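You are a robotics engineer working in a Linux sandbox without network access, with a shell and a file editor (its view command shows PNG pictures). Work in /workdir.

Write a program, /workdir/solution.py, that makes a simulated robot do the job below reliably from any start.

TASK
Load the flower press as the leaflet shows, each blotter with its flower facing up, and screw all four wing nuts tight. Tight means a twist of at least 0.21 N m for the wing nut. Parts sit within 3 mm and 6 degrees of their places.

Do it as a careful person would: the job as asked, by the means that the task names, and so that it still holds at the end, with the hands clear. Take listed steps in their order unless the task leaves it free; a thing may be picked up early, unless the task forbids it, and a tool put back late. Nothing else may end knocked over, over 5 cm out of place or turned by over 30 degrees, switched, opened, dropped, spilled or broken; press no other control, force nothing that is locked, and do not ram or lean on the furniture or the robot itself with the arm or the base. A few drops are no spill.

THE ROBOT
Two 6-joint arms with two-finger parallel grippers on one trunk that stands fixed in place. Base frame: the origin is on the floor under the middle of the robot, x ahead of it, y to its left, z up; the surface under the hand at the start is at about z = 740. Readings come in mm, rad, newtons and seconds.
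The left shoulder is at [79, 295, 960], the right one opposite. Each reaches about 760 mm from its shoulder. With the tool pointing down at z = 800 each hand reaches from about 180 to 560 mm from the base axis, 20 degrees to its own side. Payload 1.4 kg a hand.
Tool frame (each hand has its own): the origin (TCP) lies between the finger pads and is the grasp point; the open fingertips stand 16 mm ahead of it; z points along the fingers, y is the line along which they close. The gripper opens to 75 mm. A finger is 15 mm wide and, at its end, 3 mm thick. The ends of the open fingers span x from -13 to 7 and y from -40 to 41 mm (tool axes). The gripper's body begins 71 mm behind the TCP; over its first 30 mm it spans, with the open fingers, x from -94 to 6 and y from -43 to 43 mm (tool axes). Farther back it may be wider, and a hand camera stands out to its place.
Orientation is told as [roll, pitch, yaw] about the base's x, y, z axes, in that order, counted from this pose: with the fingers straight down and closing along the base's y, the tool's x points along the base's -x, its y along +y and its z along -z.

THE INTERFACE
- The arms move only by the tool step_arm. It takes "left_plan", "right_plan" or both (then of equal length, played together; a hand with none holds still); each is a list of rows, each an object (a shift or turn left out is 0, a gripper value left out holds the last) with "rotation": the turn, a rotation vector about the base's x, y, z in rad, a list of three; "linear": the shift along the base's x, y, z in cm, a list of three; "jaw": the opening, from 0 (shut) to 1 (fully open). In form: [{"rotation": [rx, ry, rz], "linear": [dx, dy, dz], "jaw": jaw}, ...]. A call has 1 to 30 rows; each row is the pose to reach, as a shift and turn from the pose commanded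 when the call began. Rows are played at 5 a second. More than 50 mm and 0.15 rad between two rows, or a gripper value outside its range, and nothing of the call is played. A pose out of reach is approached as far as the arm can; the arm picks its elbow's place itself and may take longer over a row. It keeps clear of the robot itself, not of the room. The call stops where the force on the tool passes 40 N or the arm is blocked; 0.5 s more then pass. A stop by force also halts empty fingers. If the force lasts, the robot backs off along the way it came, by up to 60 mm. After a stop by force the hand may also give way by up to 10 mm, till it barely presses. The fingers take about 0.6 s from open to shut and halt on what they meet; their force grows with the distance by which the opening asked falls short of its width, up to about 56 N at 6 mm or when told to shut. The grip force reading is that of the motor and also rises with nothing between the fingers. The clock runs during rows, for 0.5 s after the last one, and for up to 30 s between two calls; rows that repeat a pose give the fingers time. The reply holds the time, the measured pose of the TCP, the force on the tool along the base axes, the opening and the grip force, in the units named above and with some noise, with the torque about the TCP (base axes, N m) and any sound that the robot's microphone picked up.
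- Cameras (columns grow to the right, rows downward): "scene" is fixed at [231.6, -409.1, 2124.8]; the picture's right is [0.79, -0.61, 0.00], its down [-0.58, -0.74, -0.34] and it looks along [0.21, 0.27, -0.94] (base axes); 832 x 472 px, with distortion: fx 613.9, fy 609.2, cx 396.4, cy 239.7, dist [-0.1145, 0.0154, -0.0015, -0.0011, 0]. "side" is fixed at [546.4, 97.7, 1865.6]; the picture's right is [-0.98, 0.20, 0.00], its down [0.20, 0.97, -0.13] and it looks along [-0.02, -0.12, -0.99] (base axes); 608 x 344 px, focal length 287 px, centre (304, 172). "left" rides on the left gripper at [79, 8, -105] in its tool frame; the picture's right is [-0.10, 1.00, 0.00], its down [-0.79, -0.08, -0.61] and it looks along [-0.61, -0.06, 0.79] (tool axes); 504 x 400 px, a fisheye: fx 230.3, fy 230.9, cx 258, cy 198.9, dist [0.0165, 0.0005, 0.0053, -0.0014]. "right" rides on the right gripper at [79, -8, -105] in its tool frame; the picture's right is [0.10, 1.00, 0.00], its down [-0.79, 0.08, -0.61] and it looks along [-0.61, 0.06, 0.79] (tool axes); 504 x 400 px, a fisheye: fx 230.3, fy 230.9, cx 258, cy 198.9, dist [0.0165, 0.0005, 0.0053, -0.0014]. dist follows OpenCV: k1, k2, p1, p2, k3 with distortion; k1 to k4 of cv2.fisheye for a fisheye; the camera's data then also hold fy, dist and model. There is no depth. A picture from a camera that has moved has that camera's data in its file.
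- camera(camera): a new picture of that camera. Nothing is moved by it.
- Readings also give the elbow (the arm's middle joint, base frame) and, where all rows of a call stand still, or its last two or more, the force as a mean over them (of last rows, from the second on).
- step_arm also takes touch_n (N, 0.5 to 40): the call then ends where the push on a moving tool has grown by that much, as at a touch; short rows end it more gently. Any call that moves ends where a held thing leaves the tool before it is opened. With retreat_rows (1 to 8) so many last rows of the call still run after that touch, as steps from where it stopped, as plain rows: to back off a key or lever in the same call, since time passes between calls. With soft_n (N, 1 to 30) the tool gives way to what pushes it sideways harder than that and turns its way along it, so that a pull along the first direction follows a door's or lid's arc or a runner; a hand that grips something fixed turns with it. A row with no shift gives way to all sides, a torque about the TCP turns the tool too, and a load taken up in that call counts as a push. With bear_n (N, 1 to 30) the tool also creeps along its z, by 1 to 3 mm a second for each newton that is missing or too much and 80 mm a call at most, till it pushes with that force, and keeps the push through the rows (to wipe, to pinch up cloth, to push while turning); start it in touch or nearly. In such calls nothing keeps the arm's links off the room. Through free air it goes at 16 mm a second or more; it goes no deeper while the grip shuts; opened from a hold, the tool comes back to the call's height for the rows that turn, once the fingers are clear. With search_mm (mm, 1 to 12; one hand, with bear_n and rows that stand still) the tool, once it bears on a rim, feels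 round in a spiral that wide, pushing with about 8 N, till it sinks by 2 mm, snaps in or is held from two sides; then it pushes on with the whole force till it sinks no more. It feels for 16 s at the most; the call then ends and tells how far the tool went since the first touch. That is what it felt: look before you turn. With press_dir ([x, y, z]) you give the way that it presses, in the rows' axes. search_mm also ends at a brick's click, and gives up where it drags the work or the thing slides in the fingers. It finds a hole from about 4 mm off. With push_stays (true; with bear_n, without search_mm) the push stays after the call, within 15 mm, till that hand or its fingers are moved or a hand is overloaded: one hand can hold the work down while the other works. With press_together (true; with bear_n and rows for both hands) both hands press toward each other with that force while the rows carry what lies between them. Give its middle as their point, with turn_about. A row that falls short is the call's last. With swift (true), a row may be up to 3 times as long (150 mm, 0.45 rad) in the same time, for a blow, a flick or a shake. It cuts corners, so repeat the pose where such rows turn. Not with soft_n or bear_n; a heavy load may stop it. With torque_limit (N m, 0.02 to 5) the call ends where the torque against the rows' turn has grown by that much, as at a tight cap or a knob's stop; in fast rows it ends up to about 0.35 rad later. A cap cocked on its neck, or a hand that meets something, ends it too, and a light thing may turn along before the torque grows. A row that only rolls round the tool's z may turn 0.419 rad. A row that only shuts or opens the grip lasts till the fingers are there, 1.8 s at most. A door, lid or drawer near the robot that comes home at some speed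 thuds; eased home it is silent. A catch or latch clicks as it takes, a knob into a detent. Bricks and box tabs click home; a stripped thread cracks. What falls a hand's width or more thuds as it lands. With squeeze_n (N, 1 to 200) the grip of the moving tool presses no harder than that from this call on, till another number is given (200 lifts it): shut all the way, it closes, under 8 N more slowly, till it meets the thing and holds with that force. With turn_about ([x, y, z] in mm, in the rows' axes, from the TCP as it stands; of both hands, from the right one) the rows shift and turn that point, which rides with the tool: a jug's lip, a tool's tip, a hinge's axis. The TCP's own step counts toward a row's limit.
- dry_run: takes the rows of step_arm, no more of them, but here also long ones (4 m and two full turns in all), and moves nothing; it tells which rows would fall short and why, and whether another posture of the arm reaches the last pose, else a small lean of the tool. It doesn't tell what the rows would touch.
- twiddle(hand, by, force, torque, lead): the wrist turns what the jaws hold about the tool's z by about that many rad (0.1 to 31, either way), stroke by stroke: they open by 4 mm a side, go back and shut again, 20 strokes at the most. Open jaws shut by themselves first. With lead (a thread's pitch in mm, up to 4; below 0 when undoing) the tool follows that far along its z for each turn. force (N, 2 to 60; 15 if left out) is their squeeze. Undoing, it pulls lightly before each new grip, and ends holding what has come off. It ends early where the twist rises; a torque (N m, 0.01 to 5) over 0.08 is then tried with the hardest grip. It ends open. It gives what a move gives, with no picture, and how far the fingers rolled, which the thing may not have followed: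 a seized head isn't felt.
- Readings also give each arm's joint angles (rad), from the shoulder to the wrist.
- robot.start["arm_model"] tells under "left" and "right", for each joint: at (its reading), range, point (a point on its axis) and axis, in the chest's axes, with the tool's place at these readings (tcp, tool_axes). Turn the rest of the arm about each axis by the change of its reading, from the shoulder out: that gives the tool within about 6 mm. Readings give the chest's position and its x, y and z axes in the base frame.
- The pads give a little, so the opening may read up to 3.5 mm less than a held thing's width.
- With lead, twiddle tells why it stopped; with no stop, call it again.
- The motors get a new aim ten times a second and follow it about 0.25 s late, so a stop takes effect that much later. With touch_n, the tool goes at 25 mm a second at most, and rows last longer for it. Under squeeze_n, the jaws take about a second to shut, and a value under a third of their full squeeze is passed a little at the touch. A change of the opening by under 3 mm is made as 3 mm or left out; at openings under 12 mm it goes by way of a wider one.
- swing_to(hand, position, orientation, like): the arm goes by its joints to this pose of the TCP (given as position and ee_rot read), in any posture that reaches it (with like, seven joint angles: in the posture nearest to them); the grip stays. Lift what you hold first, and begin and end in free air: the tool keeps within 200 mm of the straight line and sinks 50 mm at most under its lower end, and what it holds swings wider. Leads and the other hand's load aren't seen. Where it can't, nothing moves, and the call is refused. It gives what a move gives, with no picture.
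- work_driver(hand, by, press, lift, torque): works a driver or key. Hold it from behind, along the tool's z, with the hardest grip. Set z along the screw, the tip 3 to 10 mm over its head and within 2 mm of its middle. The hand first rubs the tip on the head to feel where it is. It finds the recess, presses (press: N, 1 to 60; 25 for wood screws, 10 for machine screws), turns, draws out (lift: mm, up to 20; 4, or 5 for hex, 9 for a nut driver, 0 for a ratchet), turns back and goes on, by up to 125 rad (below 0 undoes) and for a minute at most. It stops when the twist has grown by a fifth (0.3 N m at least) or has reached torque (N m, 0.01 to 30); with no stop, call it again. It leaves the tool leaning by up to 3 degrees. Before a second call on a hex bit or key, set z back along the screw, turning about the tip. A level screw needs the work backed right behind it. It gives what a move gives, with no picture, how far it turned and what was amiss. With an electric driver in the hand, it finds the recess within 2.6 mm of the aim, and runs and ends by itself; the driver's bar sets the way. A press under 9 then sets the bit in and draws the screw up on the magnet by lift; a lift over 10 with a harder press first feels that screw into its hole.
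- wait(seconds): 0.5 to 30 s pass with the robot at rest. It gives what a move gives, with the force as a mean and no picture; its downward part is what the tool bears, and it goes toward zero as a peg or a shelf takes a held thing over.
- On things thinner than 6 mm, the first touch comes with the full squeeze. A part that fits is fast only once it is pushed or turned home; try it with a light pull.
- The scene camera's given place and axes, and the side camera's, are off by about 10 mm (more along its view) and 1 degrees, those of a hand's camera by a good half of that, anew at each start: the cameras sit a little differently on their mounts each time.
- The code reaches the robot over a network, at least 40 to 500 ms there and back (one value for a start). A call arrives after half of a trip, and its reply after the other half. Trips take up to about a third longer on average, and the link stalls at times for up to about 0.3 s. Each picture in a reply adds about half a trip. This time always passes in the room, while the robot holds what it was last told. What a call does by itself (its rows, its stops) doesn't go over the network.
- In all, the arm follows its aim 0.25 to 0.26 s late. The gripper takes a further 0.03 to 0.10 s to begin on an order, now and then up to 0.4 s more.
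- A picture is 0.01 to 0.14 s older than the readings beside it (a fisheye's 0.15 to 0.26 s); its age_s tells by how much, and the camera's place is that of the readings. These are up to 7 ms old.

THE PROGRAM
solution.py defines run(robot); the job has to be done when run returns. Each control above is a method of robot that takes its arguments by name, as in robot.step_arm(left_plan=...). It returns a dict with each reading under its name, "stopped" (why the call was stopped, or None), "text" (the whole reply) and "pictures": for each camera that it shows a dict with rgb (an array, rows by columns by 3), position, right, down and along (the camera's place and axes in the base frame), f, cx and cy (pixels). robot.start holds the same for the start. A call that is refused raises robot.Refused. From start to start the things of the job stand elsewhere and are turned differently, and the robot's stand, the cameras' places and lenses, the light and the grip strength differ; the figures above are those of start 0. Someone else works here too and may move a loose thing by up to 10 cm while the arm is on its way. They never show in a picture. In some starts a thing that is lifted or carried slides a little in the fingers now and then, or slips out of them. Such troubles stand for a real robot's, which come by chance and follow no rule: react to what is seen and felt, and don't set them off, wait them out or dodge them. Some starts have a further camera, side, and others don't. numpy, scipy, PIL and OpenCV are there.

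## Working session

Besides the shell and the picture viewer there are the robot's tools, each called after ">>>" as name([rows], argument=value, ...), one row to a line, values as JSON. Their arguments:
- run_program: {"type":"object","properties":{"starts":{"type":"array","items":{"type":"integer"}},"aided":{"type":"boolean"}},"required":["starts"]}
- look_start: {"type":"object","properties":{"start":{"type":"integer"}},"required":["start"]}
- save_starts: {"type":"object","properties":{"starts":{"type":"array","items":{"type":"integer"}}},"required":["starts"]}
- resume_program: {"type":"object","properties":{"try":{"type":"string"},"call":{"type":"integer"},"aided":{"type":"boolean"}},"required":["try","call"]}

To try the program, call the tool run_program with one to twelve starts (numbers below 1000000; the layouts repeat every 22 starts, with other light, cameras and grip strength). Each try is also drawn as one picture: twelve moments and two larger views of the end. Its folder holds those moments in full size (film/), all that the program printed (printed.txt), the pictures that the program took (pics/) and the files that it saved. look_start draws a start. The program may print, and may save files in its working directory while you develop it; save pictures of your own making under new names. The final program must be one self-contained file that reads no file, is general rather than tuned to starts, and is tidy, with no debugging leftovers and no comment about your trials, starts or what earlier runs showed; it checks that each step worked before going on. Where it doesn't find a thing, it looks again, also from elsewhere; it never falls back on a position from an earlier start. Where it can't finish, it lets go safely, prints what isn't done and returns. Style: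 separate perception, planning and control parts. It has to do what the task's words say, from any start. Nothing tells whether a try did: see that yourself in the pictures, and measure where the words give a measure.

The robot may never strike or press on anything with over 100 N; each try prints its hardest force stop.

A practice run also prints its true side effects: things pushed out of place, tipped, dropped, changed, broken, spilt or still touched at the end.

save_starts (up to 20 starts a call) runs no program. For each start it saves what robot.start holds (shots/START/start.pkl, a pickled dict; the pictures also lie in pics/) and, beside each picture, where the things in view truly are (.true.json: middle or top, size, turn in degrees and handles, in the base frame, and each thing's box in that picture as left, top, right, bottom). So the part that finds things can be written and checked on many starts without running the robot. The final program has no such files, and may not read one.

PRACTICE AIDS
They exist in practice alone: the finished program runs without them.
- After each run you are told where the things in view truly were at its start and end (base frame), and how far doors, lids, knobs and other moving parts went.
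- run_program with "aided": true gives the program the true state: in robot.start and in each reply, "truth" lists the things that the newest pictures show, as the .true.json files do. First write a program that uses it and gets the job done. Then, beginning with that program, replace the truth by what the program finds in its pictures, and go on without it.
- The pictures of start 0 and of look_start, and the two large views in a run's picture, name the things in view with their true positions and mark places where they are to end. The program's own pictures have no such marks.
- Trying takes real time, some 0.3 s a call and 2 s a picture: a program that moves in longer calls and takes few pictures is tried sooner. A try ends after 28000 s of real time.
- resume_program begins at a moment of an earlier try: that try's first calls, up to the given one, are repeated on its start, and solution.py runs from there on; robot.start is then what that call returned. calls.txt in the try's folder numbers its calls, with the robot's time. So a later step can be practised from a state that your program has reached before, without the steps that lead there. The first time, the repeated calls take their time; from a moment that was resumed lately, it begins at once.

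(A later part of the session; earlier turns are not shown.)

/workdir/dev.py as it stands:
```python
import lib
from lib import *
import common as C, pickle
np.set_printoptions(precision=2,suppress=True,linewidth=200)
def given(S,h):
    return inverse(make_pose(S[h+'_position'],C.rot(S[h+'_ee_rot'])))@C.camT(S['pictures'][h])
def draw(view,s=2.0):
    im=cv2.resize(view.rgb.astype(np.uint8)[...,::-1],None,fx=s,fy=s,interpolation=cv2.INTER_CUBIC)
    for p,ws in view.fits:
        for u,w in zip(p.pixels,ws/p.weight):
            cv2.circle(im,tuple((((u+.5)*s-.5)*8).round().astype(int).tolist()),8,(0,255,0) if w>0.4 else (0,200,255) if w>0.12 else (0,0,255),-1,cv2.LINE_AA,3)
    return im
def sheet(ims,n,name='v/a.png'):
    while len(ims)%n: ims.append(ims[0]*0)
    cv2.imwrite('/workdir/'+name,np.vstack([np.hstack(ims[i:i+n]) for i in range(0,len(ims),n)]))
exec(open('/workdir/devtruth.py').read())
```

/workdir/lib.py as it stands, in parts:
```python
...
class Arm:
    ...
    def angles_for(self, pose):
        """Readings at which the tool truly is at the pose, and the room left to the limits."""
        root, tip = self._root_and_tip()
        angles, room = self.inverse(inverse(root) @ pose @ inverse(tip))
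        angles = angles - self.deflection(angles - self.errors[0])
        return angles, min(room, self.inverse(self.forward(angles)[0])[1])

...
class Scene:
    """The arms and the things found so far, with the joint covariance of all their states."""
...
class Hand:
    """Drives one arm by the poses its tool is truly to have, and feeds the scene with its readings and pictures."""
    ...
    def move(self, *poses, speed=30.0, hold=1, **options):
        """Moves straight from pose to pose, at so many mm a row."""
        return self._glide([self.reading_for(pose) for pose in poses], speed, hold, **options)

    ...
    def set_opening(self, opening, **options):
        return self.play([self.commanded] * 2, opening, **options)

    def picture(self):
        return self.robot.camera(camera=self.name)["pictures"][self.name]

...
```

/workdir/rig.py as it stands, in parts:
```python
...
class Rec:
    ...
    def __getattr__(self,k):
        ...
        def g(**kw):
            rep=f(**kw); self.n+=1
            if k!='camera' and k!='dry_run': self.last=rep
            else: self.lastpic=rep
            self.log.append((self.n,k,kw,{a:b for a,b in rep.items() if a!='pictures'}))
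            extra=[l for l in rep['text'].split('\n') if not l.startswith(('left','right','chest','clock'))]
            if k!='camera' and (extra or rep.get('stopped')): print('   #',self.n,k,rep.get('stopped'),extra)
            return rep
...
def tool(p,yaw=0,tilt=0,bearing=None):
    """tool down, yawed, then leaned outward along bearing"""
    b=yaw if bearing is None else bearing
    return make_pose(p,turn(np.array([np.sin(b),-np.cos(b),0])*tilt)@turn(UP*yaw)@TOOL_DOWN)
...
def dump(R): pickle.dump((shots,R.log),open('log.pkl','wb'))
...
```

View /workdir/v/a.png

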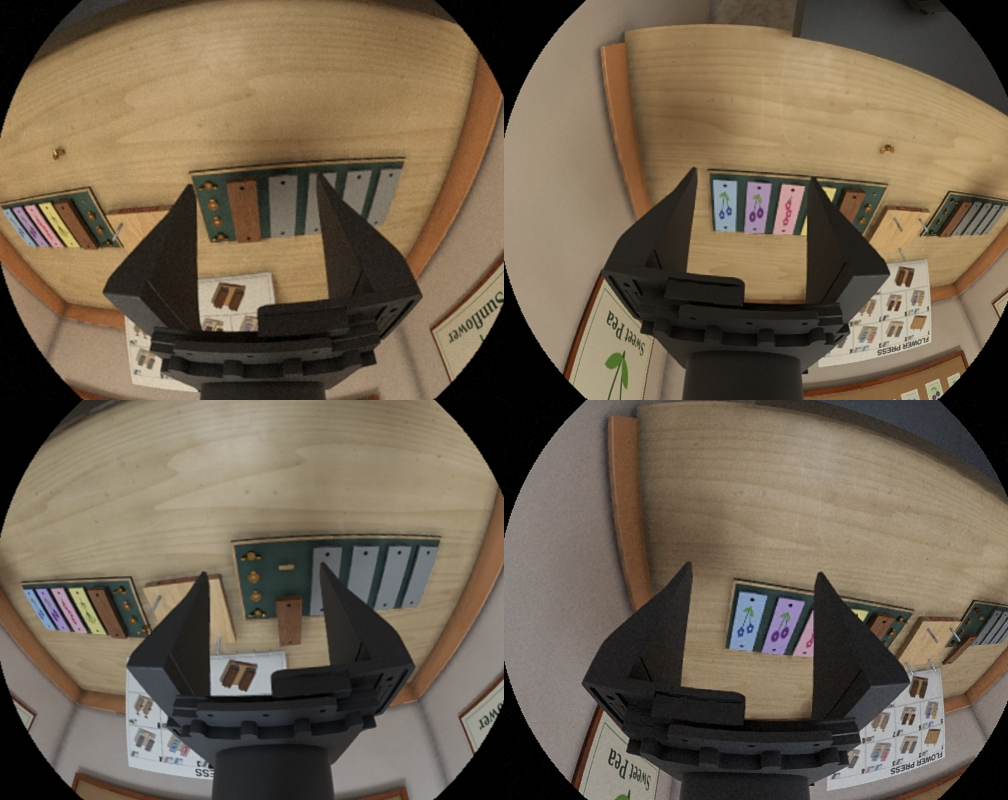

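```bash
cd /workdir && cat > solution.py <<'EOF'
import sys; sys.path.insert(0,'/workdir')
from rig import *
def run(robot):
    R=Rec(robot); sc=Scene(R.start); L,Rt=Hand(R,sc,'left'),Hand(R,sc,'right'); data=[]
    def shot(h,tag):
        p=h.picture(); p=dict(p); p['rgb']=np.asarray(p['rgb'],np.uint8)
        data.append(dict(hand=h.name,tag=tag,picture=p,reply={k:v for k,v in R.last.items() if k not in('pictures','text','truth')},truth=R.lastpic.get('truth')))
    for h in (L,Rt): h.move(tool([300,330*h.side,960]))
    for h in (L,Rt):
        s=h.side
        h.move(tool([460,250*s,900],0,0.25))
        for o in (34,46,60,75): h.set_opening(o); shot(h,'cal')
        for p,yaw,tilt in [([400,130,960],-0.2,0.2),([400,330,960],0,0.2),([260,330,960],0,0),([260,130,900],-0.3,0),([430,40,880],-0.4,0.25),([450,180,860],0,0.2),([450,400,880],0.3,0.2)]:
            g=tool([p[0],p[1]*s,p[2]],yaw*s,tilt); m=h.arm.angles_for(g)[1]
            if m<0.03: print('margin',p,m)
            h.move(g); shot(h,'survey')
        h.move(tool([300,330*s,960]))
    S={k:v for k,v in R.start.items()}; S['pictures']={k:dict(v,rgb=np.asarray(v['rgb'],np.uint8)) for k,v in S['pictures'].items() if k in('left','right')}
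    pickle.dump((S,data),open('survey.pkl','wb'))
EOF
df -h /workdir | tail -1; du -sh runs; free -m
```

```text
/dev/vda        252G  2.6G   79G   4% /
1011M	runs
               total        used        free      shared  buff/cache   available
Mem:            3984         317        3595          13         293        3666
Swap:              0           0           0
```

>>> run_program(starts=[0,1,2,3,4,5,7,9,10,11,12], aided=true)

```text
start 0: the program ran to its end; ended at 62 s after 50 calls; force stops 0; side effects: none; picture: runs/016_start0/film.png
truly, at the start (base frame, mm): press base middle [537.0, 3.0, 774.0], turned -89.0 degrees; felt pad middle [538.0, 443.0, 756.0], turned -90.0 degrees; pink flower blotter middle [538.0, -331.0, 755.0], turned -90.0 degrees; felt pad middle [538.0, 377.0, 756.0], turned -90.0 degrees; yellow flower blotter middle [538.0, -265.0, 755.0], turned -90.0 degrees; press board middle [538.0, 179.0, 759.0], turned -90.0 degrees; felt pad middle [538.0, 311.0, 756.0], turned -90.0 degrees; blue flower blotter middle [538.0, -463.0, 755.0], turned -90.0 degrees; felt pad middle [538.0, 245.0, 756.0], turned -90.0 degrees; purple flower blotter middle [538.0, -397.0, 755.0], turned -90.0 degrees; press board middle [538.0, -199.0, 759.0], turned -90.0 degrees; brass washer middle [518.0, 124.0, 754.0], turned -90.0 degrees; brass washer middle [558.0, 124.0, 754.0], turned -90.0 degrees; brass washer middle [518.0, -144.0, 754.0], turned -90.0 degrees; brass washer middle [558.0, -144.0, 754.0], turned -90.0 degrees; wing nut middle [478.0, 124.0, 753.0], turned -90.0 degrees
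truly, at the end (base frame, mm): press base middle [537.0, 3.0, 774.0], turned -89.0 degrees; felt pad middle [538.0, 443.0, 756.0], turned -90.0 degrees; pink flower blotter middle [538.0, -331.0, 755.0], turned -90.0 degrees; felt pad middle [538.0, 377.0, 756.0], turned -90.0 degrees; yellow flower blotter middle [538.0, -265.0, 755.0], turned -90.0 degrees; press board middle [538.0, 179.0, 759.0], turned -90.0 degrees; felt pad middle [538.0, 311.0, 756.0], turned -90.0 degrees; blue flower blotter middle [538.0, -463.0, 755.0], turned -90.0 degrees; felt pad middle [538.0, 245.0, 756.0], turned -90.0 degrees; purple flower blotter middle [538.0, -397.0, 755.0], turned -90.0 degrees; press board middle [538.0, -199.0, 759.0], turned -90.0 degrees; brass washer middle [518.0, 124.0, 754.0], turned -90.0 degrees; brass washer middle [558.0, 124.0, 754.0], turned -90.0 degrees; brass washer middle [518.0, -144.0, 754.0], turned -90.0 degrees; brass washer middle [558.0, -144.0, 754.0], turned -90.0 degrees; wing nut middle [478.0, 124.0, 753.0], turned -90.0 degrees

start 1: the program ran to its end; ended at 58 s after 50 calls; force stops 0; side effects: none; picture: runs/016_start1/film.png
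truly, at the start (base frame, mm): press base middle [545.0, -73.0, 774.0], turned -90.0 degrees; felt pad middle [488.0, 393.0, 756.0], turned -90.0 degrees; pink flower blotter middle [493.0, -382.0, 755.0], turned -90.0 degrees; felt pad middle [488.0, 327.0, 756.0], turned -90.0 degrees; yellow flower blotter middle [492.0, -316.0, 755.0], turned -90.0 degrees; press board middle [488.0, 129.0, 759.0], turned -90.0 degrees; felt pad middle [488.0, 261.0, 756.0], turned -90.0 degrees; blue flower blotter middle [494.0, -514.0, 755.0], turned -90.0 degrees; felt pad middle [488.0, 195.0, 756.0], turned -90.0 degrees; purple flower blotter middle [493.0, -448.0, 755.0], turned -90.0 degrees; press board middle [492.0, -250.0, 759.0], turned -90.0 degrees; brass washer middle [468.0, 74.0, 754.0], turned -90.0 degrees; brass washer middle [508.0, 74.0, 754.0], turned -90.0 degrees; brass washer middle [472.0, -195.0, 754.0], turned -90.0 degrees; brass washer middle [512.0, -195.0, 754.0], turned -90.0 degrees; wing nut middle [428.0, 74.0, 753.0], turned -90.0 degrees
truly, at the end (base frame, mm): press base middle [545.0, -73.0, 774.0], turned -90.0 degrees; felt pad middle [488.0, 393.0, 756.0], turned -90.0 degrees; pink flower blotter middle [493.0, -382.0, 755.0], turned -90.0 degrees; felt pad middle [488.0, 327.0, 756.0], turned -90.0 degrees; yellow flower blotter middle [492.0, -316.0, 755.0], turned -90.0 degrees; press board middle [488.0, 129.0, 759.0], turned -90.0 degrees; felt pad middle [488.0, 261.0, 756.0], turned -90.0 degrees; blue flower blotter middle [494.0, -514.0, 755.0], turned -90.0 degrees; felt pad middle [488.0, 195.0, 756.0], turned -90.0 degrees; purple flower blotter middle [493.0, -448.0, 755.0], turned -90.0 degrees; press board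 middle [492.0, -250.0, 759.0], turned -90.0 degrees; brass washer middle [468.0, 74.0, 754.0], turned -90.0 degrees; brass washer middle [508.0, 74.0, 754.0], turned -90.0 degrees; brass washer middle [472.0, -195.0, 754.0], turned -90.0 degrees; brass washer middle [512.0, -195.0, 754.0], turned -90.0 degrees; wing nut middle [428.0, 74.0, 753.0], turned -90.0 degrees

start 2: the program ran to its end; ended at 54 s after 50 calls; force stops 0; side effects: none; picture: runs/016_start2/film.png
truly, at the start (base frame, mm): press base middle [537.0, -55.0, 774.0], turned -93.0 degrees; felt pad middle [538.0, 393.0, 756.0], turned -90.0 degrees; pink flower blotter middle [543.0, -381.0, 755.0], turned -84.0 degrees; felt pad middle [538.0, 327.0, 756.0], turned -90.0 degrees; yellow flower blotter middle [536.0, -316.0, 755.0], turned -84.0 degrees; press board middle [538.0, 129.0, 759.0], turned -90.0 degrees; felt pad middle [538.0, 261.0, 756.0], turned -90.0 degrees; blue flower blotter middle [558.0, -513.0, 755.0], turned -84.0 degrees; felt pad middle [538.0, 195.0, 756.0], turned -90.0 degrees; purple flower blotter middle [551.0, -447.0, 755.0], turned -84.0 degrees; press board middle [528.0, -250.0, 759.0], turned -84.0 degrees; brass washer middle [518.0, 74.0, 754.0], turned -90.0 degrees; brass washer middle [558.0, 74.0, 754.0], turned -90.0 degrees; brass washer middle [502.0, -198.0, 754.0], turned -84.0 degrees; brass washer middle [542.0, -193.0, 754.0], turned -84.0 degrees; wing nut middle [478.0, 74.0, 753.0], turned -90.0 degrees
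truly, at the end (base frame, mm): press base middle [537.0, -55.0, 774.0], turned -93.0 degrees; felt pad middle [538.0, 393.0, 756.0], turned -90.0 degrees; pink flower blotter middle [543.0, -381.0, 755.0], turned -84.0 degrees; felt pad middle [538.0, 327.0, 756.0], turned -90.0 degrees; yellow flower blotter middle [536.0, -316.0, 755.0], turned -84.0 degrees; press board middle [538.0, 129.0, 759.0], turned -90.0 degrees; felt pad middle [538.0, 261.0, 756.0], turned -90.0 degrees; blue flower blotter middle [558.0, -513.0, 755.0], turned -84.0 degrees; felt pad middle [538.0, 195.0, 756.0], turned -90.0 degrees; purple flower blotter middle [551.0, -447.0, 755.0], turned -84.0 degrees; press board middle [528.0, -250.0, 759.0], turned -84.0 degrees; brass washer middle [518.0, 74.0, 754.0], turned -90.0 degrees; brass washer middle [558.0, 74.0, 754.0], turned -90.0 degrees; brass washer middle [502.0, -198.0, 754.0], turned -84.0 degrees; brass washer middle [542.0, -193.0, 754.0], turned -84.0 degrees; wing nut middle [478.0, 74.0, 753.0], turned -90.0 degrees

start 3: the program ran to its end; ended at 60 s after 50 calls; force stops 0; side effects: none; picture: runs/016_start3/film.png
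truly, at the start (base frame, mm): press base middle [542.0, 46.0, 774.0], turned -88.0 degrees; felt pad middle [488.0, 493.0, 756.0], turned -90.0 degrees; pink flower blotter middle [513.0, -282.0, 755.0], turned -95.0 degrees; felt pad middle [488.0, 427.0, 756.0], turned -90.0 degrees; yellow flower blotter middle [519.0, -216.0, 755.0], turned -95.0 degrees; press board middle [579.0, 234.0, 754.0], turned 92.0 degrees; felt pad middle [488.0, 361.0, 756.0], turned -90.0 degrees; blue flower blotter middle [500.0, -413.0, 755.0], turned -95.0 degrees; felt pad middle [488.0, 295.0, 756.0], turned -90.0 degrees; purple flower blotter middle [506.0, -348.0, 755.0], turned -95.0 degrees; press board middle [525.0, -150.0, 759.0], turned -95.0 degrees; brass washer middle [468.0, 174.0, 754.0], turned -90.0 degrees; brass washer middle [508.0, 174.0, 754.0], turned -90.0 degrees; brass washer middle [510.0, -94.0, 754.0], turned -95.0 degrees; brass washer middle [550.0, -98.0, 754.0], turned -95.0 degrees; wing nut middle [428.0, 174.0, 753.0], turned -90.0 degrees
truly, at the end (base frame, mm): press base middle [542.0, 46.0, 774.0], turned -88.0 degrees; felt pad middle [488.0, 493.0, 756.0], turned -90.0 degrees; pink flower blotter middle [513.0, -282.0, 755.0], turned -95.0 degrees; felt pad middle [488.0, 427.0, 756.0], turned -90.0 degrees; yellow flower blotter middle [519.0, -216.0, 755.0], turned -95.0 degrees; press board middle [579.0, 234.0, 754.0], turned 92.0 degrees; felt pad middle [488.0, 361.0, 756.0], turned -90.0 degrees; blue flower blotter middle [500.0, -413.0, 755.0], turned -95.0 degrees; felt pad middle [488.0, 295.0, 756.0], turned -90.0 degrees; purple flower blotter middle [506.0, -348.0, 755.0], turned -95.0 degrees; press board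 middle [525.0, -150.0, 759.0], turned -95.0 degrees; brass washer middle [468.0, 174.0, 754.0], turned -90.0 degrees; brass washer middle [508.0, 174.0, 754.0], turned -90.0 degrees; brass washer middle [510.0, -94.0, 754.0], turned -95.0 degrees; brass washer middle [550.0, -98.0, 754.0], turned -95.0 degrees; wing nut middle [428.0, 174.0, 753.0], turned -90.0 degrees

start 4: the program ran to its end; ended at 75 s after 50 calls; force stops 0; side effects: none; picture: runs/016_start4/film.png
truly, at the start (base frame, mm): press base middle [537.0, -7.0, 774.0], turned -82.0 degrees; felt pad middle [488.0, 444.0, 756.0], turned -90.0 degrees; pink flower blotter middle [488.0, -331.0, 755.0], turned -90.0 degrees; felt pad middle [488.0, 378.0, 756.0], turned -90.0 degrees; yellow flower blotter middle [488.0, -265.0, 755.0], turned -90.0 degrees; press board middle [488.0, 180.0, 759.0], turned -90.0 degrees; felt pad middle [488.0, 312.0, 756.0], turned -90.0 degrees; blue flower blotter middle [488.0, -463.0, 755.0], turned -90.0 degrees; felt pad middle [488.0, 246.0, 756.0], turned -90.0 degrees; purple flower blotter middle [488.0, -397.0, 755.0], turned -90.0 degrees; press board middle [488.0, -199.0, 759.0], turned -90.0 degrees; brass washer middle [468.0, 125.0, 754.0], turned -90.0 degrees; brass washer middle [508.0, 125.0, 754.0], turned -90.0 degrees; brass washer middle [468.0, -144.0, 754.0], turned -90.0 degrees; brass washer middle [508.0, -144.0, 754.0], turned -90.0 degrees; wing nut middle [540.0, 113.0, 751.0], turned 127.0 degrees
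truly, at the end (base frame, mm): press base middle [537.0, -7.0, 774.0], turned -82.0 degrees; felt pad middle [488.0, 444.0, 756.0], turned -90.0 degrees; pink flower blotter middle [488.0, -331.0, 755.0], turned -90.0 degrees; felt pad middle [488.0, 378.0, 756.0], turned -90.0 degrees; yellow flower blotter middle [488.0, -265.0, 755.0], turned -90.0 degrees; press board middle [488.0, 180.0, 759.0], turned -90.0 degrees; felt pad middle [488.0, 312.0, 756.0], turned -90.0 degrees; blue flower blotter middle [488.0, -463.0, 755.0], turned -90.0 degrees; felt pad middle [488.0, 246.0, 756.0], turned -90.0 degrees; purple flower blotter middle [488.0, -397.0, 755.0], turned -90.0 degrees; press board middle [488.0, -199.0, 759.0], turned -90.0 degrees; brass washer middle [468.0, 125.0, 754.0], turned -90.0 degrees; brass washer middle [508.0, 125.0, 754.0], turned -90.0 degrees; brass washer middle [468.0, -144.0, 754.0], turned -90.0 degrees; brass washer middle [508.0, -144.0, 754.0], turned -90.0 degrees; wing nut middle [540.0, 113.0, 751.0], turned 127.0 degrees

start 5: the program ran to its end; ended at 67 s after 50 calls; force stops 0; side effects: none; picture: runs/016_start5/film.png
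truly, at the start (base frame, mm): press base middle [551.0, 44.0, 774.0], turned -91.0 degrees; felt pad middle [538.0, 493.0, 756.0], turned -90.0 degrees; pink flower blotter middle [550.0, -276.0, 755.0], turned -85.0 degrees; felt pad middle [538.0, 427.0, 756.0], turned -90.0 degrees; yellow flower blotter middle [544.0, -211.0, 755.0], turned -85.0 degrees; press board middle [538.0, 229.0, 759.0], turned -90.0 degrees; felt pad middle [538.0, 361.0, 756.0], turned -90.0 degrees; blue flower blotter middle [560.0, -408.0, 755.0], turned -85.0 degrees; felt pad middle [538.0, 295.0, 756.0], turned -90.0 degrees; purple flower blotter middle [555.0, -342.0, 755.0], turned -85.0 degrees; press board middle [539.0, -145.0, 759.0], turned -85.0 degrees; brass washer middle [518.0, 174.0, 754.0], turned -90.0 degrees; brass washer middle [558.0, 174.0, 754.0], turned -90.0 degrees; brass washer middle [514.0, -92.0, 754.0], turned -85.0 degrees; brass washer middle [554.0, -88.0, 754.0], turned -85.0 degrees; wing nut middle [478.0, 174.0, 753.0], turned -90.0 degrees
truly, at the end (base frame, mm): press base middle [551.0, 44.0, 774.0], turned -91.0 degrees; felt pad middle [538.0, 493.0, 756.0], turned -90.0 degrees; pink flower blotter middle [550.0, -276.0, 755.0], turned -85.0 degrees; felt pad middle [538.0, 427.0, 756.0], turned -90.0 degrees; yellow flower blotter middle [544.0, -211.0, 755.0], turned -85.0 degrees; press board middle [538.0, 229.0, 759.0], turned -90.0 degrees; felt pad middle [538.0, 361.0, 756.0], turned -90.0 degrees; blue flower blotter middle [560.0, -408.0, 755.0], turned -85.0 degrees; felt pad middle [538.0, 295.0, 756.0], turned -90.0 degrees; purple flower blotter middle [555.0, -342.0, 755.0], turned -85.0 degrees; press board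 middle [539.0, -145.0, 759.0], turned -85.0 degrees; brass washer middle [518.0, 174.0, 754.0], turned -90.0 degrees; brass washer middle [558.0, 174.0, 754.0], turned -90.0 degrees; brass washer middle [514.0, -92.0, 754.0], turned -85.0 degrees; brass washer middle [554.0, -88.0, 754.0], turned -85.0 degrees; wing nut middle [478.0, 174.0, 753.0], turned -90.0 degrees
   # 1 step_arm None ['head pan, tilt: [0.161, 0.801]']
   # 2 step_arm None ['head pan, tilt: [0.161, 0.801]']
   # 3 step_arm None ['head pan, tilt: [0.161, 0.801]']
   # 4 step_arm None ['head pan, tilt: [0.161, 0.801]']
   # 6 step_arm None ['head pan, tilt: [0.161, 0.801]']
   # 8 step_arm None ['head pan, tilt: [0.161, 0.801]']
   # 10 step_arm None ['head pan, tilt: [0.161, 0.801]']
   # 12 step_arm None ['head pan, tilt: [0.161, 0.801]']
   # 14 step_arm None ['head pan, tilt: [0.161, 0.801]']
   # 16 step_arm None ['head pan, tilt: [0.161, 0.801]']
   # 18 step_arm None ['head pan, tilt: [0.161, 0.801]']
   # 20 step_arm None ['head pan, tilt: [0.161, 0.801]']
   # 22 step_arm None ['head pan, tilt: [0.161, 0.801]']
   # 24 step_arm None ['head pan, tilt: [0.161, 0.801]']
   # 26 step_arm None ['head pan, tilt: [0.161, 0.801]']
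   # 27 step_arm None ['head pan, tilt: [0.161, 0.801]']
   # 28 step_arm None ['head pan, tilt: [0.161, 0.801]']
   # 30 step_arm None ['head pan, tilt: [0.161, 0.801]']
   # 32 step_arm None ['head pan, tilt: [0.161, 0.801]']
   # 34 step_arm None ['head pan, tilt: [0.161, 0.801]']
   # 36 step_arm None ['head pan, tilt: [0.161, 0.801]']
   # 38 step_arm None ['head pan, tilt: [0.161, 0.801]']
   # 40 step_arm None ['head pan, tilt: [0.161, 0.801]']
   # 42 step_arm None ['head pan, tilt: [0.161, 0.801]']
   # 44 step_arm None ['head pan, tilt: [0.161, 0.801]']
   # 46 step_arm None ['head pan, tilt: [0.161, 0.801]']
   # 48 step_arm None ['head pan, tilt: [0.161, 0.801]']
   # 50 step_arm None ['head pan, tilt: [0.161, 0.801]']

start 7: the program ran to its end; ended at 61 s after 50 calls; force stops 0; side effects: none; picture: runs/016_start7/film.png
truly, at the start (base frame, mm): press base middle [529.0, -58.0, 774.0], turned -94.0 degrees; felt pad middle [538.0, 393.0, 756.0], turned -90.0 degrees; pink flower blotter middle [520.0, -375.0, 755.0], turned -91.0 degrees; felt pad middle [538.0, 327.0, 756.0], turned -90.0 degrees; yellow flower blotter middle [521.0, -309.0, 755.0], turned -91.0 degrees; press board middle [538.0, 129.0, 759.0], turned -90.0 degrees; felt pad middle [538.0, 261.0, 756.0], turned -90.0 degrees; blue flower blotter middle [517.0, -507.0, 755.0], turned -91.0 degrees; felt pad middle [538.0, 195.0, 756.0], turned -90.0 degrees; purple flower blotter middle [518.0, -441.0, 755.0], turned -91.0 degrees; press board middle [523.0, -243.0, 759.0], turned -91.0 degrees; brass washer middle [518.0, 74.0, 754.0], turned -90.0 degrees; brass washer middle [558.0, 74.0, 754.0], turned -90.0 degrees; brass washer middle [504.0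, -187.0, 754.0], turned -91.0 degrees; brass washer middle [544.0, -188.0, 754.0], turned -91.0 degrees; wing nut middle [478.0, 74.0, 753.0], turned -90.0 degrees
truly, at the end (base frame, mm): press base middle [529.0, -58.0, 774.0], turned -94.0 degrees; felt pad middle [538.0, 393.0, 756.0], turned -90.0 degrees; pink flower blotter middle [520.0, -375.0, 755.0], turned -91.0 degrees; felt pad middle [538.0, 327.0, 756.0], turned -90.0 degrees; yellow flower blotter middle [521.0, -309.0, 755.0], turned -91.0 degrees; press board middle [538.0, 129.0, 759.0], turned -90.0 degrees; felt pad middle [538.0, 261.0, 756.0], turned -90.0 degrees; blue flower blotter middle [517.0, -507.0, 755.0], turned -91.0 degrees; felt pad middle [538.0, 195.0, 756.0], turned -90.0 degrees; purple flower blotter middle [518.0, -441.0, 755.0], turned -91.0 degrees; press board middle [523.0, -243.0, 759.0], turned -91.0 degrees; brass washer middle [518.0, 74.0, 754.0], turned -90.0 degrees; brass washer middle [558.0, 74.0, 754.0], turned -90.0 degrees; brass washer middle [504.0, -187.0, 754.0], turned -91.0 degrees; brass washer middle [544.0, -188.0, 754.0], turned -91.0 degrees; wing nut middle [478.0, 74.0, 753.0], turned -90.0 degrees

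start 9: the program ran to its end; ended at 54 s after 50 calls; force stops 0; side effects: none; picture: runs/016_start9/film.png
truly, at the start (base frame, mm): press base middle [537.0, -66.0, 774.0], turned -88.0 degrees; felt pad middle [538.0, 393.0, 756.0], turned -90.0 degrees; pink flower blotter middle [546.0, -380.0, 755.0], turned -88.0 degrees; felt pad middle [538.0, 327.0, 756.0], turned -90.0 degrees; yellow flower blotter middle [544.0, -314.0, 755.0], turned -88.0 degrees; press board middle [538.0, 129.0, 759.0], turned -90.0 degrees; felt pad middle [538.0, 261.0, 756.0], turned -90.0 degrees; blue flower blotter middle [550.0, -512.0, 755.0], turned -88.0 degrees; felt pad middle [538.0, 195.0, 756.0], turned -90.0 degrees; purple flower blotter middle [548.0, -446.0, 755.0], turned -88.0 degrees; press board middle [543.0, -248.0, 759.0], turned -88.0 degrees; brass washer middle [518.0, 74.0, 754.0], turned -90.0 degrees; brass washer middle [558.0, 74.0, 754.0], turned -90.0 degrees; brass washer middle [521.0, -194.0, 754.0], turned -88.0 degrees; brass washer middle [561.0, -193.0, 754.0], turned -88.0 degrees; wing nut middle [478.0, 74.0, 753.0], turned -90.0 degrees
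truly, at the end (base frame, mm): press base middle [537.0, -66.0, 774.0], turned -88.0 degrees; felt pad middle [538.0, 393.0, 756.0], turned -90.0 degrees; pink flower blotter middle [546.0, -380.0, 755.0], turned -88.0 degrees; felt pad middle [538.0, 327.0, 756.0], turned -90.0 degrees; yellow flower blotter middle [544.0, -314.0, 755.0], turned -88.0 degrees; press board middle [538.0, 129.0, 759.0], turned -90.0 degrees; felt pad middle [538.0, 261.0, 756.0], turned -90.0 degrees; blue flower blotter middle [550.0, -512.0, 755.0], turned -88.0 degrees; felt pad middle [538.0, 195.0, 756.0], turned -90.0 degrees; purple flower blotter middle [548.0, -446.0, 755.0], turned -88.0 degrees; press board middle [543.0, -248.0, 759.0], turned -88.0 degrees; brass washer middle [518.0, 74.0, 754.0], turned -90.0 degrees; brass washer middle [558.0, 74.0, 754.0], turned -90.0 degrees; brass washer middle [521.0, -194.0, 754.0], turned -88.0 degrees; brass washer middle [561.0, -193.0, 754.0], turned -88.0 degrees; wing nut middle [478.0, 74.0, 753.0], turned -90.0 degrees

start 10: the program ran to its end; ended at 61 s after 50 calls; force stops 0; side effects: none; picture: runs/016_start10/film.png
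truly, at the start (base frame, mm): press base middle [550.0, 90.0, 774.0], turned -90.0 degrees; felt pad middle [538.0, 543.0, 756.0], turned -90.0 degrees; pink flower blotter middle [540.0, -222.0, 755.0], turned -88.0 degrees; felt pad middle [538.0, 477.0, 756.0], turned -90.0 degrees; yellow flower blotter middle [538.0, -156.0, 755.0], turned -88.0 degrees; press board middle [538.0, 279.0, 759.0], turned -90.0 degrees; felt pad middle [538.0, 411.0, 756.0], turned -90.0 degrees; blue flower blotter middle [545.0, -353.0, 755.0], turned -88.0 degrees; felt pad middle [538.0, 345.0, 756.0], turned -90.0 degrees; purple flower blotter middle [543.0, -288.0, 755.0], turned -88.0 degrees; press board middle [536.0, -90.0, 759.0], turned -88.0 degrees; brass washer middle [518.0, 224.0, 754.0], turned -90.0 degrees; brass washer middle [558.0, 224.0, 754.0], turned -90.0 degrees; brass washer middle [514.0, -35.0, 754.0], turned -88.0 degrees; brass washer middle [554.0, -34.0, 754.0], turned -88.0 degrees; wing nut middle [478.0, 224.0, 753.0], turned -90.0 degrees
truly, at the end (base frame, mm): press base middle [550.0, 90.0, 774.0], turned -90.0 degrees; felt pad middle [538.0, 543.0, 756.0], turned -90.0 degrees; pink flower blotter middle [540.0, -222.0, 755.0], turned -88.0 degrees; felt pad middle [538.0, 477.0, 756.0], turned -90.0 degrees; yellow flower blotter middle [538.0, -156.0, 755.0], turned -88.0 degrees; press board middle [538.0, 279.0, 759.0], turned -90.0 degrees; felt pad middle [538.0, 411.0, 756.0], turned -90.0 degrees; blue flower blotter middle [545.0, -353.0, 755.0], turned -88.0 degrees; felt pad middle [538.0, 345.0, 756.0], turned -90.0 degrees; purple flower blotter middle [543.0, -288.0, 755.0], turned -88.0 degrees; press board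 middle [536.0, -90.0, 759.0], turned -88.0 degrees; brass washer middle [518.0, 224.0, 754.0], turned -90.0 degrees; brass washer middle [558.0, 224.0, 754.0], turned -90.0 degrees; brass washer middle [514.0, -35.0, 754.0], turned -88.0 degrees; brass washer middle [554.0, -34.0, 754.0], turned -88.0 degrees; wing nut middle [478.0, 224.0, 753.0], turned -90.0 degrees

start 11: the program ran to its end; ended at 66 s after 50 calls; force stops 0; side effects: none; picture: runs/016_start11/film.png
truly, at the start (base frame, mm): press base middle [476.0, 141.0, 774.0], turned -91.0 degrees; felt pad middle [438.0, 593.0, 756.0], turned -90.0 degrees; pink flower blotter middle [438.0, -181.0, 755.0], turned -90.0 degrees; felt pad middle [438.0, 527.0, 756.0], turned -90.0 degrees; yellow flower blotter middle [438.0, -116.0, 755.0], turned -90.0 degrees; press board middle [438.0, 329.0, 759.0], turned -90.0 degrees; felt pad middle [438.0, 461.0, 756.0], turned -90.0 degrees; blue flower blotter middle [438.0, -314.0, 755.0], turned -90.0 degrees; felt pad middle [438.0, 395.0, 756.0], turned -90.0 degrees; purple flower blotter middle [438.0, -247.0, 755.0], turned -90.0 degrees; press board middle [438.0, -50.0, 759.0], turned -90.0 degrees; brass washer middle [418.0, 274.0, 754.0], turned -90.0 degrees; brass washer middle [458.0, 274.0, 754.0], turned -90.0 degrees; brass washer middle [418.0, 5.0, 754.0], turned -90.0 degrees; brass washer middle [458.0, 5.0, 754.0], turned -90.0 degrees; wing nut middle [340.0, 324.0, 746.0], turned -85.0 degrees
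truly, at the end (base frame, mm): press base middle [476.0, 141.0, 774.0], turned -91.0 degrees; felt pad middle [438.0, 593.0, 756.0], turned -90.0 degrees; pink flower blotter middle [438.0, -181.0, 755.0], turned -90.0 degrees; felt pad middle [438.0, 527.0, 756.0], turned -90.0 degrees; yellow flower blotter middle [438.0, -116.0, 755.0], turned -90.0 degrees; press board middle [438.0, 329.0, 759.0], turned -90.0 degrees; felt pad middle [438.0, 461.0, 756.0], turned -90.0 degrees; blue flower blotter middle [438.0, -314.0, 755.0], turned -90.0 degrees; felt pad middle [438.0, 395.0, 756.0], turned -90.0 degrees; purple flower blotter middle [438.0, -247.0, 755.0], turned -90.0 degrees; press board middle [438.0, -50.0, 759.0], turned -90.0 degrees; brass washer middle [418.0, 274.0, 754.0], turned -90.0 degrees; brass washer middle [458.0, 274.0, 754.0], turned -90.0 degrees; brass washer middle [418.0, 5.0, 754.0], turned -90.0 degrees; brass washer middle [458.0, 5.0, 754.0], turned -90.0 degrees; wing nut middle [340.0, 324.0, 746.0], turned -85.0 degrees

start 12: the program ran to its end; ended at 73 s after 50 calls; force stops 0; side effects: none; picture: runs/016_start12/film.png
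truly, at the start (base frame, mm): press base middle [555.0, 146.0, 774.0], turned -91.0 degrees; felt pad middle [538.0, 593.0, 756.0], turned -90.0 degrees; pink flower blotter middle [509.0, -181.0, 755.0], turned -92.0 degrees; felt pad middle [538.0, 527.0, 756.0], turned -90.0 degrees; yellow flower blotter middle [511.0, -115.0, 755.0], turned -92.0 degrees; press board middle [538.0, 329.0, 759.0], turned -90.0 degrees; felt pad middle [538.0, 461.0, 756.0], turned -90.0 degrees; blue flower blotter middle [504.0, -313.0, 755.0], turned -92.0 degrees; felt pad middle [538.0, 395.0, 756.0], turned -90.0 degrees; purple flower blotter middle [506.0, -247.0, 755.0], turned -92.0 degrees; press board middle [513.0, -49.0, 759.0], turned -92.0 degrees; brass washer middle [518.0, 274.0, 754.0], turned -90.0 degrees; brass washer middle [558.0, 274.0, 754.0], turned -90.0 degrees; brass washer middle [495.0, 6.0, 754.0], turned -92.0 degrees; brass washer middle [535.0, 5.0, 754.0], turned -92.0 degrees; wing nut middle [478.0, 274.0, 753.0], turned -90.0 degrees
truly, at the end (base frame, mm): press base middle [555.0, 146.0, 774.0], turned -91.0 degrees; felt pad middle [538.0, 593.0, 756.0], turned -90.0 degrees; pink flower blotter middle [509.0, -181.0, 755.0], turned -92.0 degrees; felt pad middle [538.0, 527.0, 756.0], turned -90.0 degrees; yellow flower blotter middle [511.0, -115.0, 755.0], turned -92.0 degrees; press board middle [538.0, 329.0, 759.0], turned -90.0 degrees; felt pad middle [538.0, 461.0, 756.0], turned -90.0 degrees; blue flower blotter middle [504.0, -313.0, 755.0], turned -92.0 degrees; felt pad middle [538.0, 395.0, 756.0], turned -90.0 degrees; purple flower blotter middle [506.0, -247.0, 755.0], turned -92.0 degrees; press board middle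 [513.0, -49.0, 759.0], turned -92.0 degrees; brass washer middle [518.0, 274.0, 754.0], turned -90.0 degrees; brass washer middle [558.0, 274.0, 754.0], turned -90.0 degrees; brass washer middle [495.0, 6.0, 754.0], turned -92.0 degrees; brass washer middle [535.0, 5.0, 754.0], turned -92.0 degrees; wing nut middle [478.0, 274.0, 753.0], turned -90.0 degrees
```

```bash
cd /workdir && sed -i "s/not l.startswith(('left','right','chest','clock'))/not l.startswith(('left','right','chest','clock','head'))/" rig.py && ls runs/016_start0 && du -sh runs/016_start0 && cat runs/016_start0/calls.txt | head -8
```

```text
calls.txt
film
film.png
pics
printed.txt
solution.py
survey.pkl
27M	runs/016_start0
1 1.9 s step_arm
2 3.8 s step_arm
3 6.1 s step_arm
4 7.7 s step_arm
5 7.9 s camera
6 9.3 s step_arm
7 9.5 s camera
8 11.0 s step_arm
```

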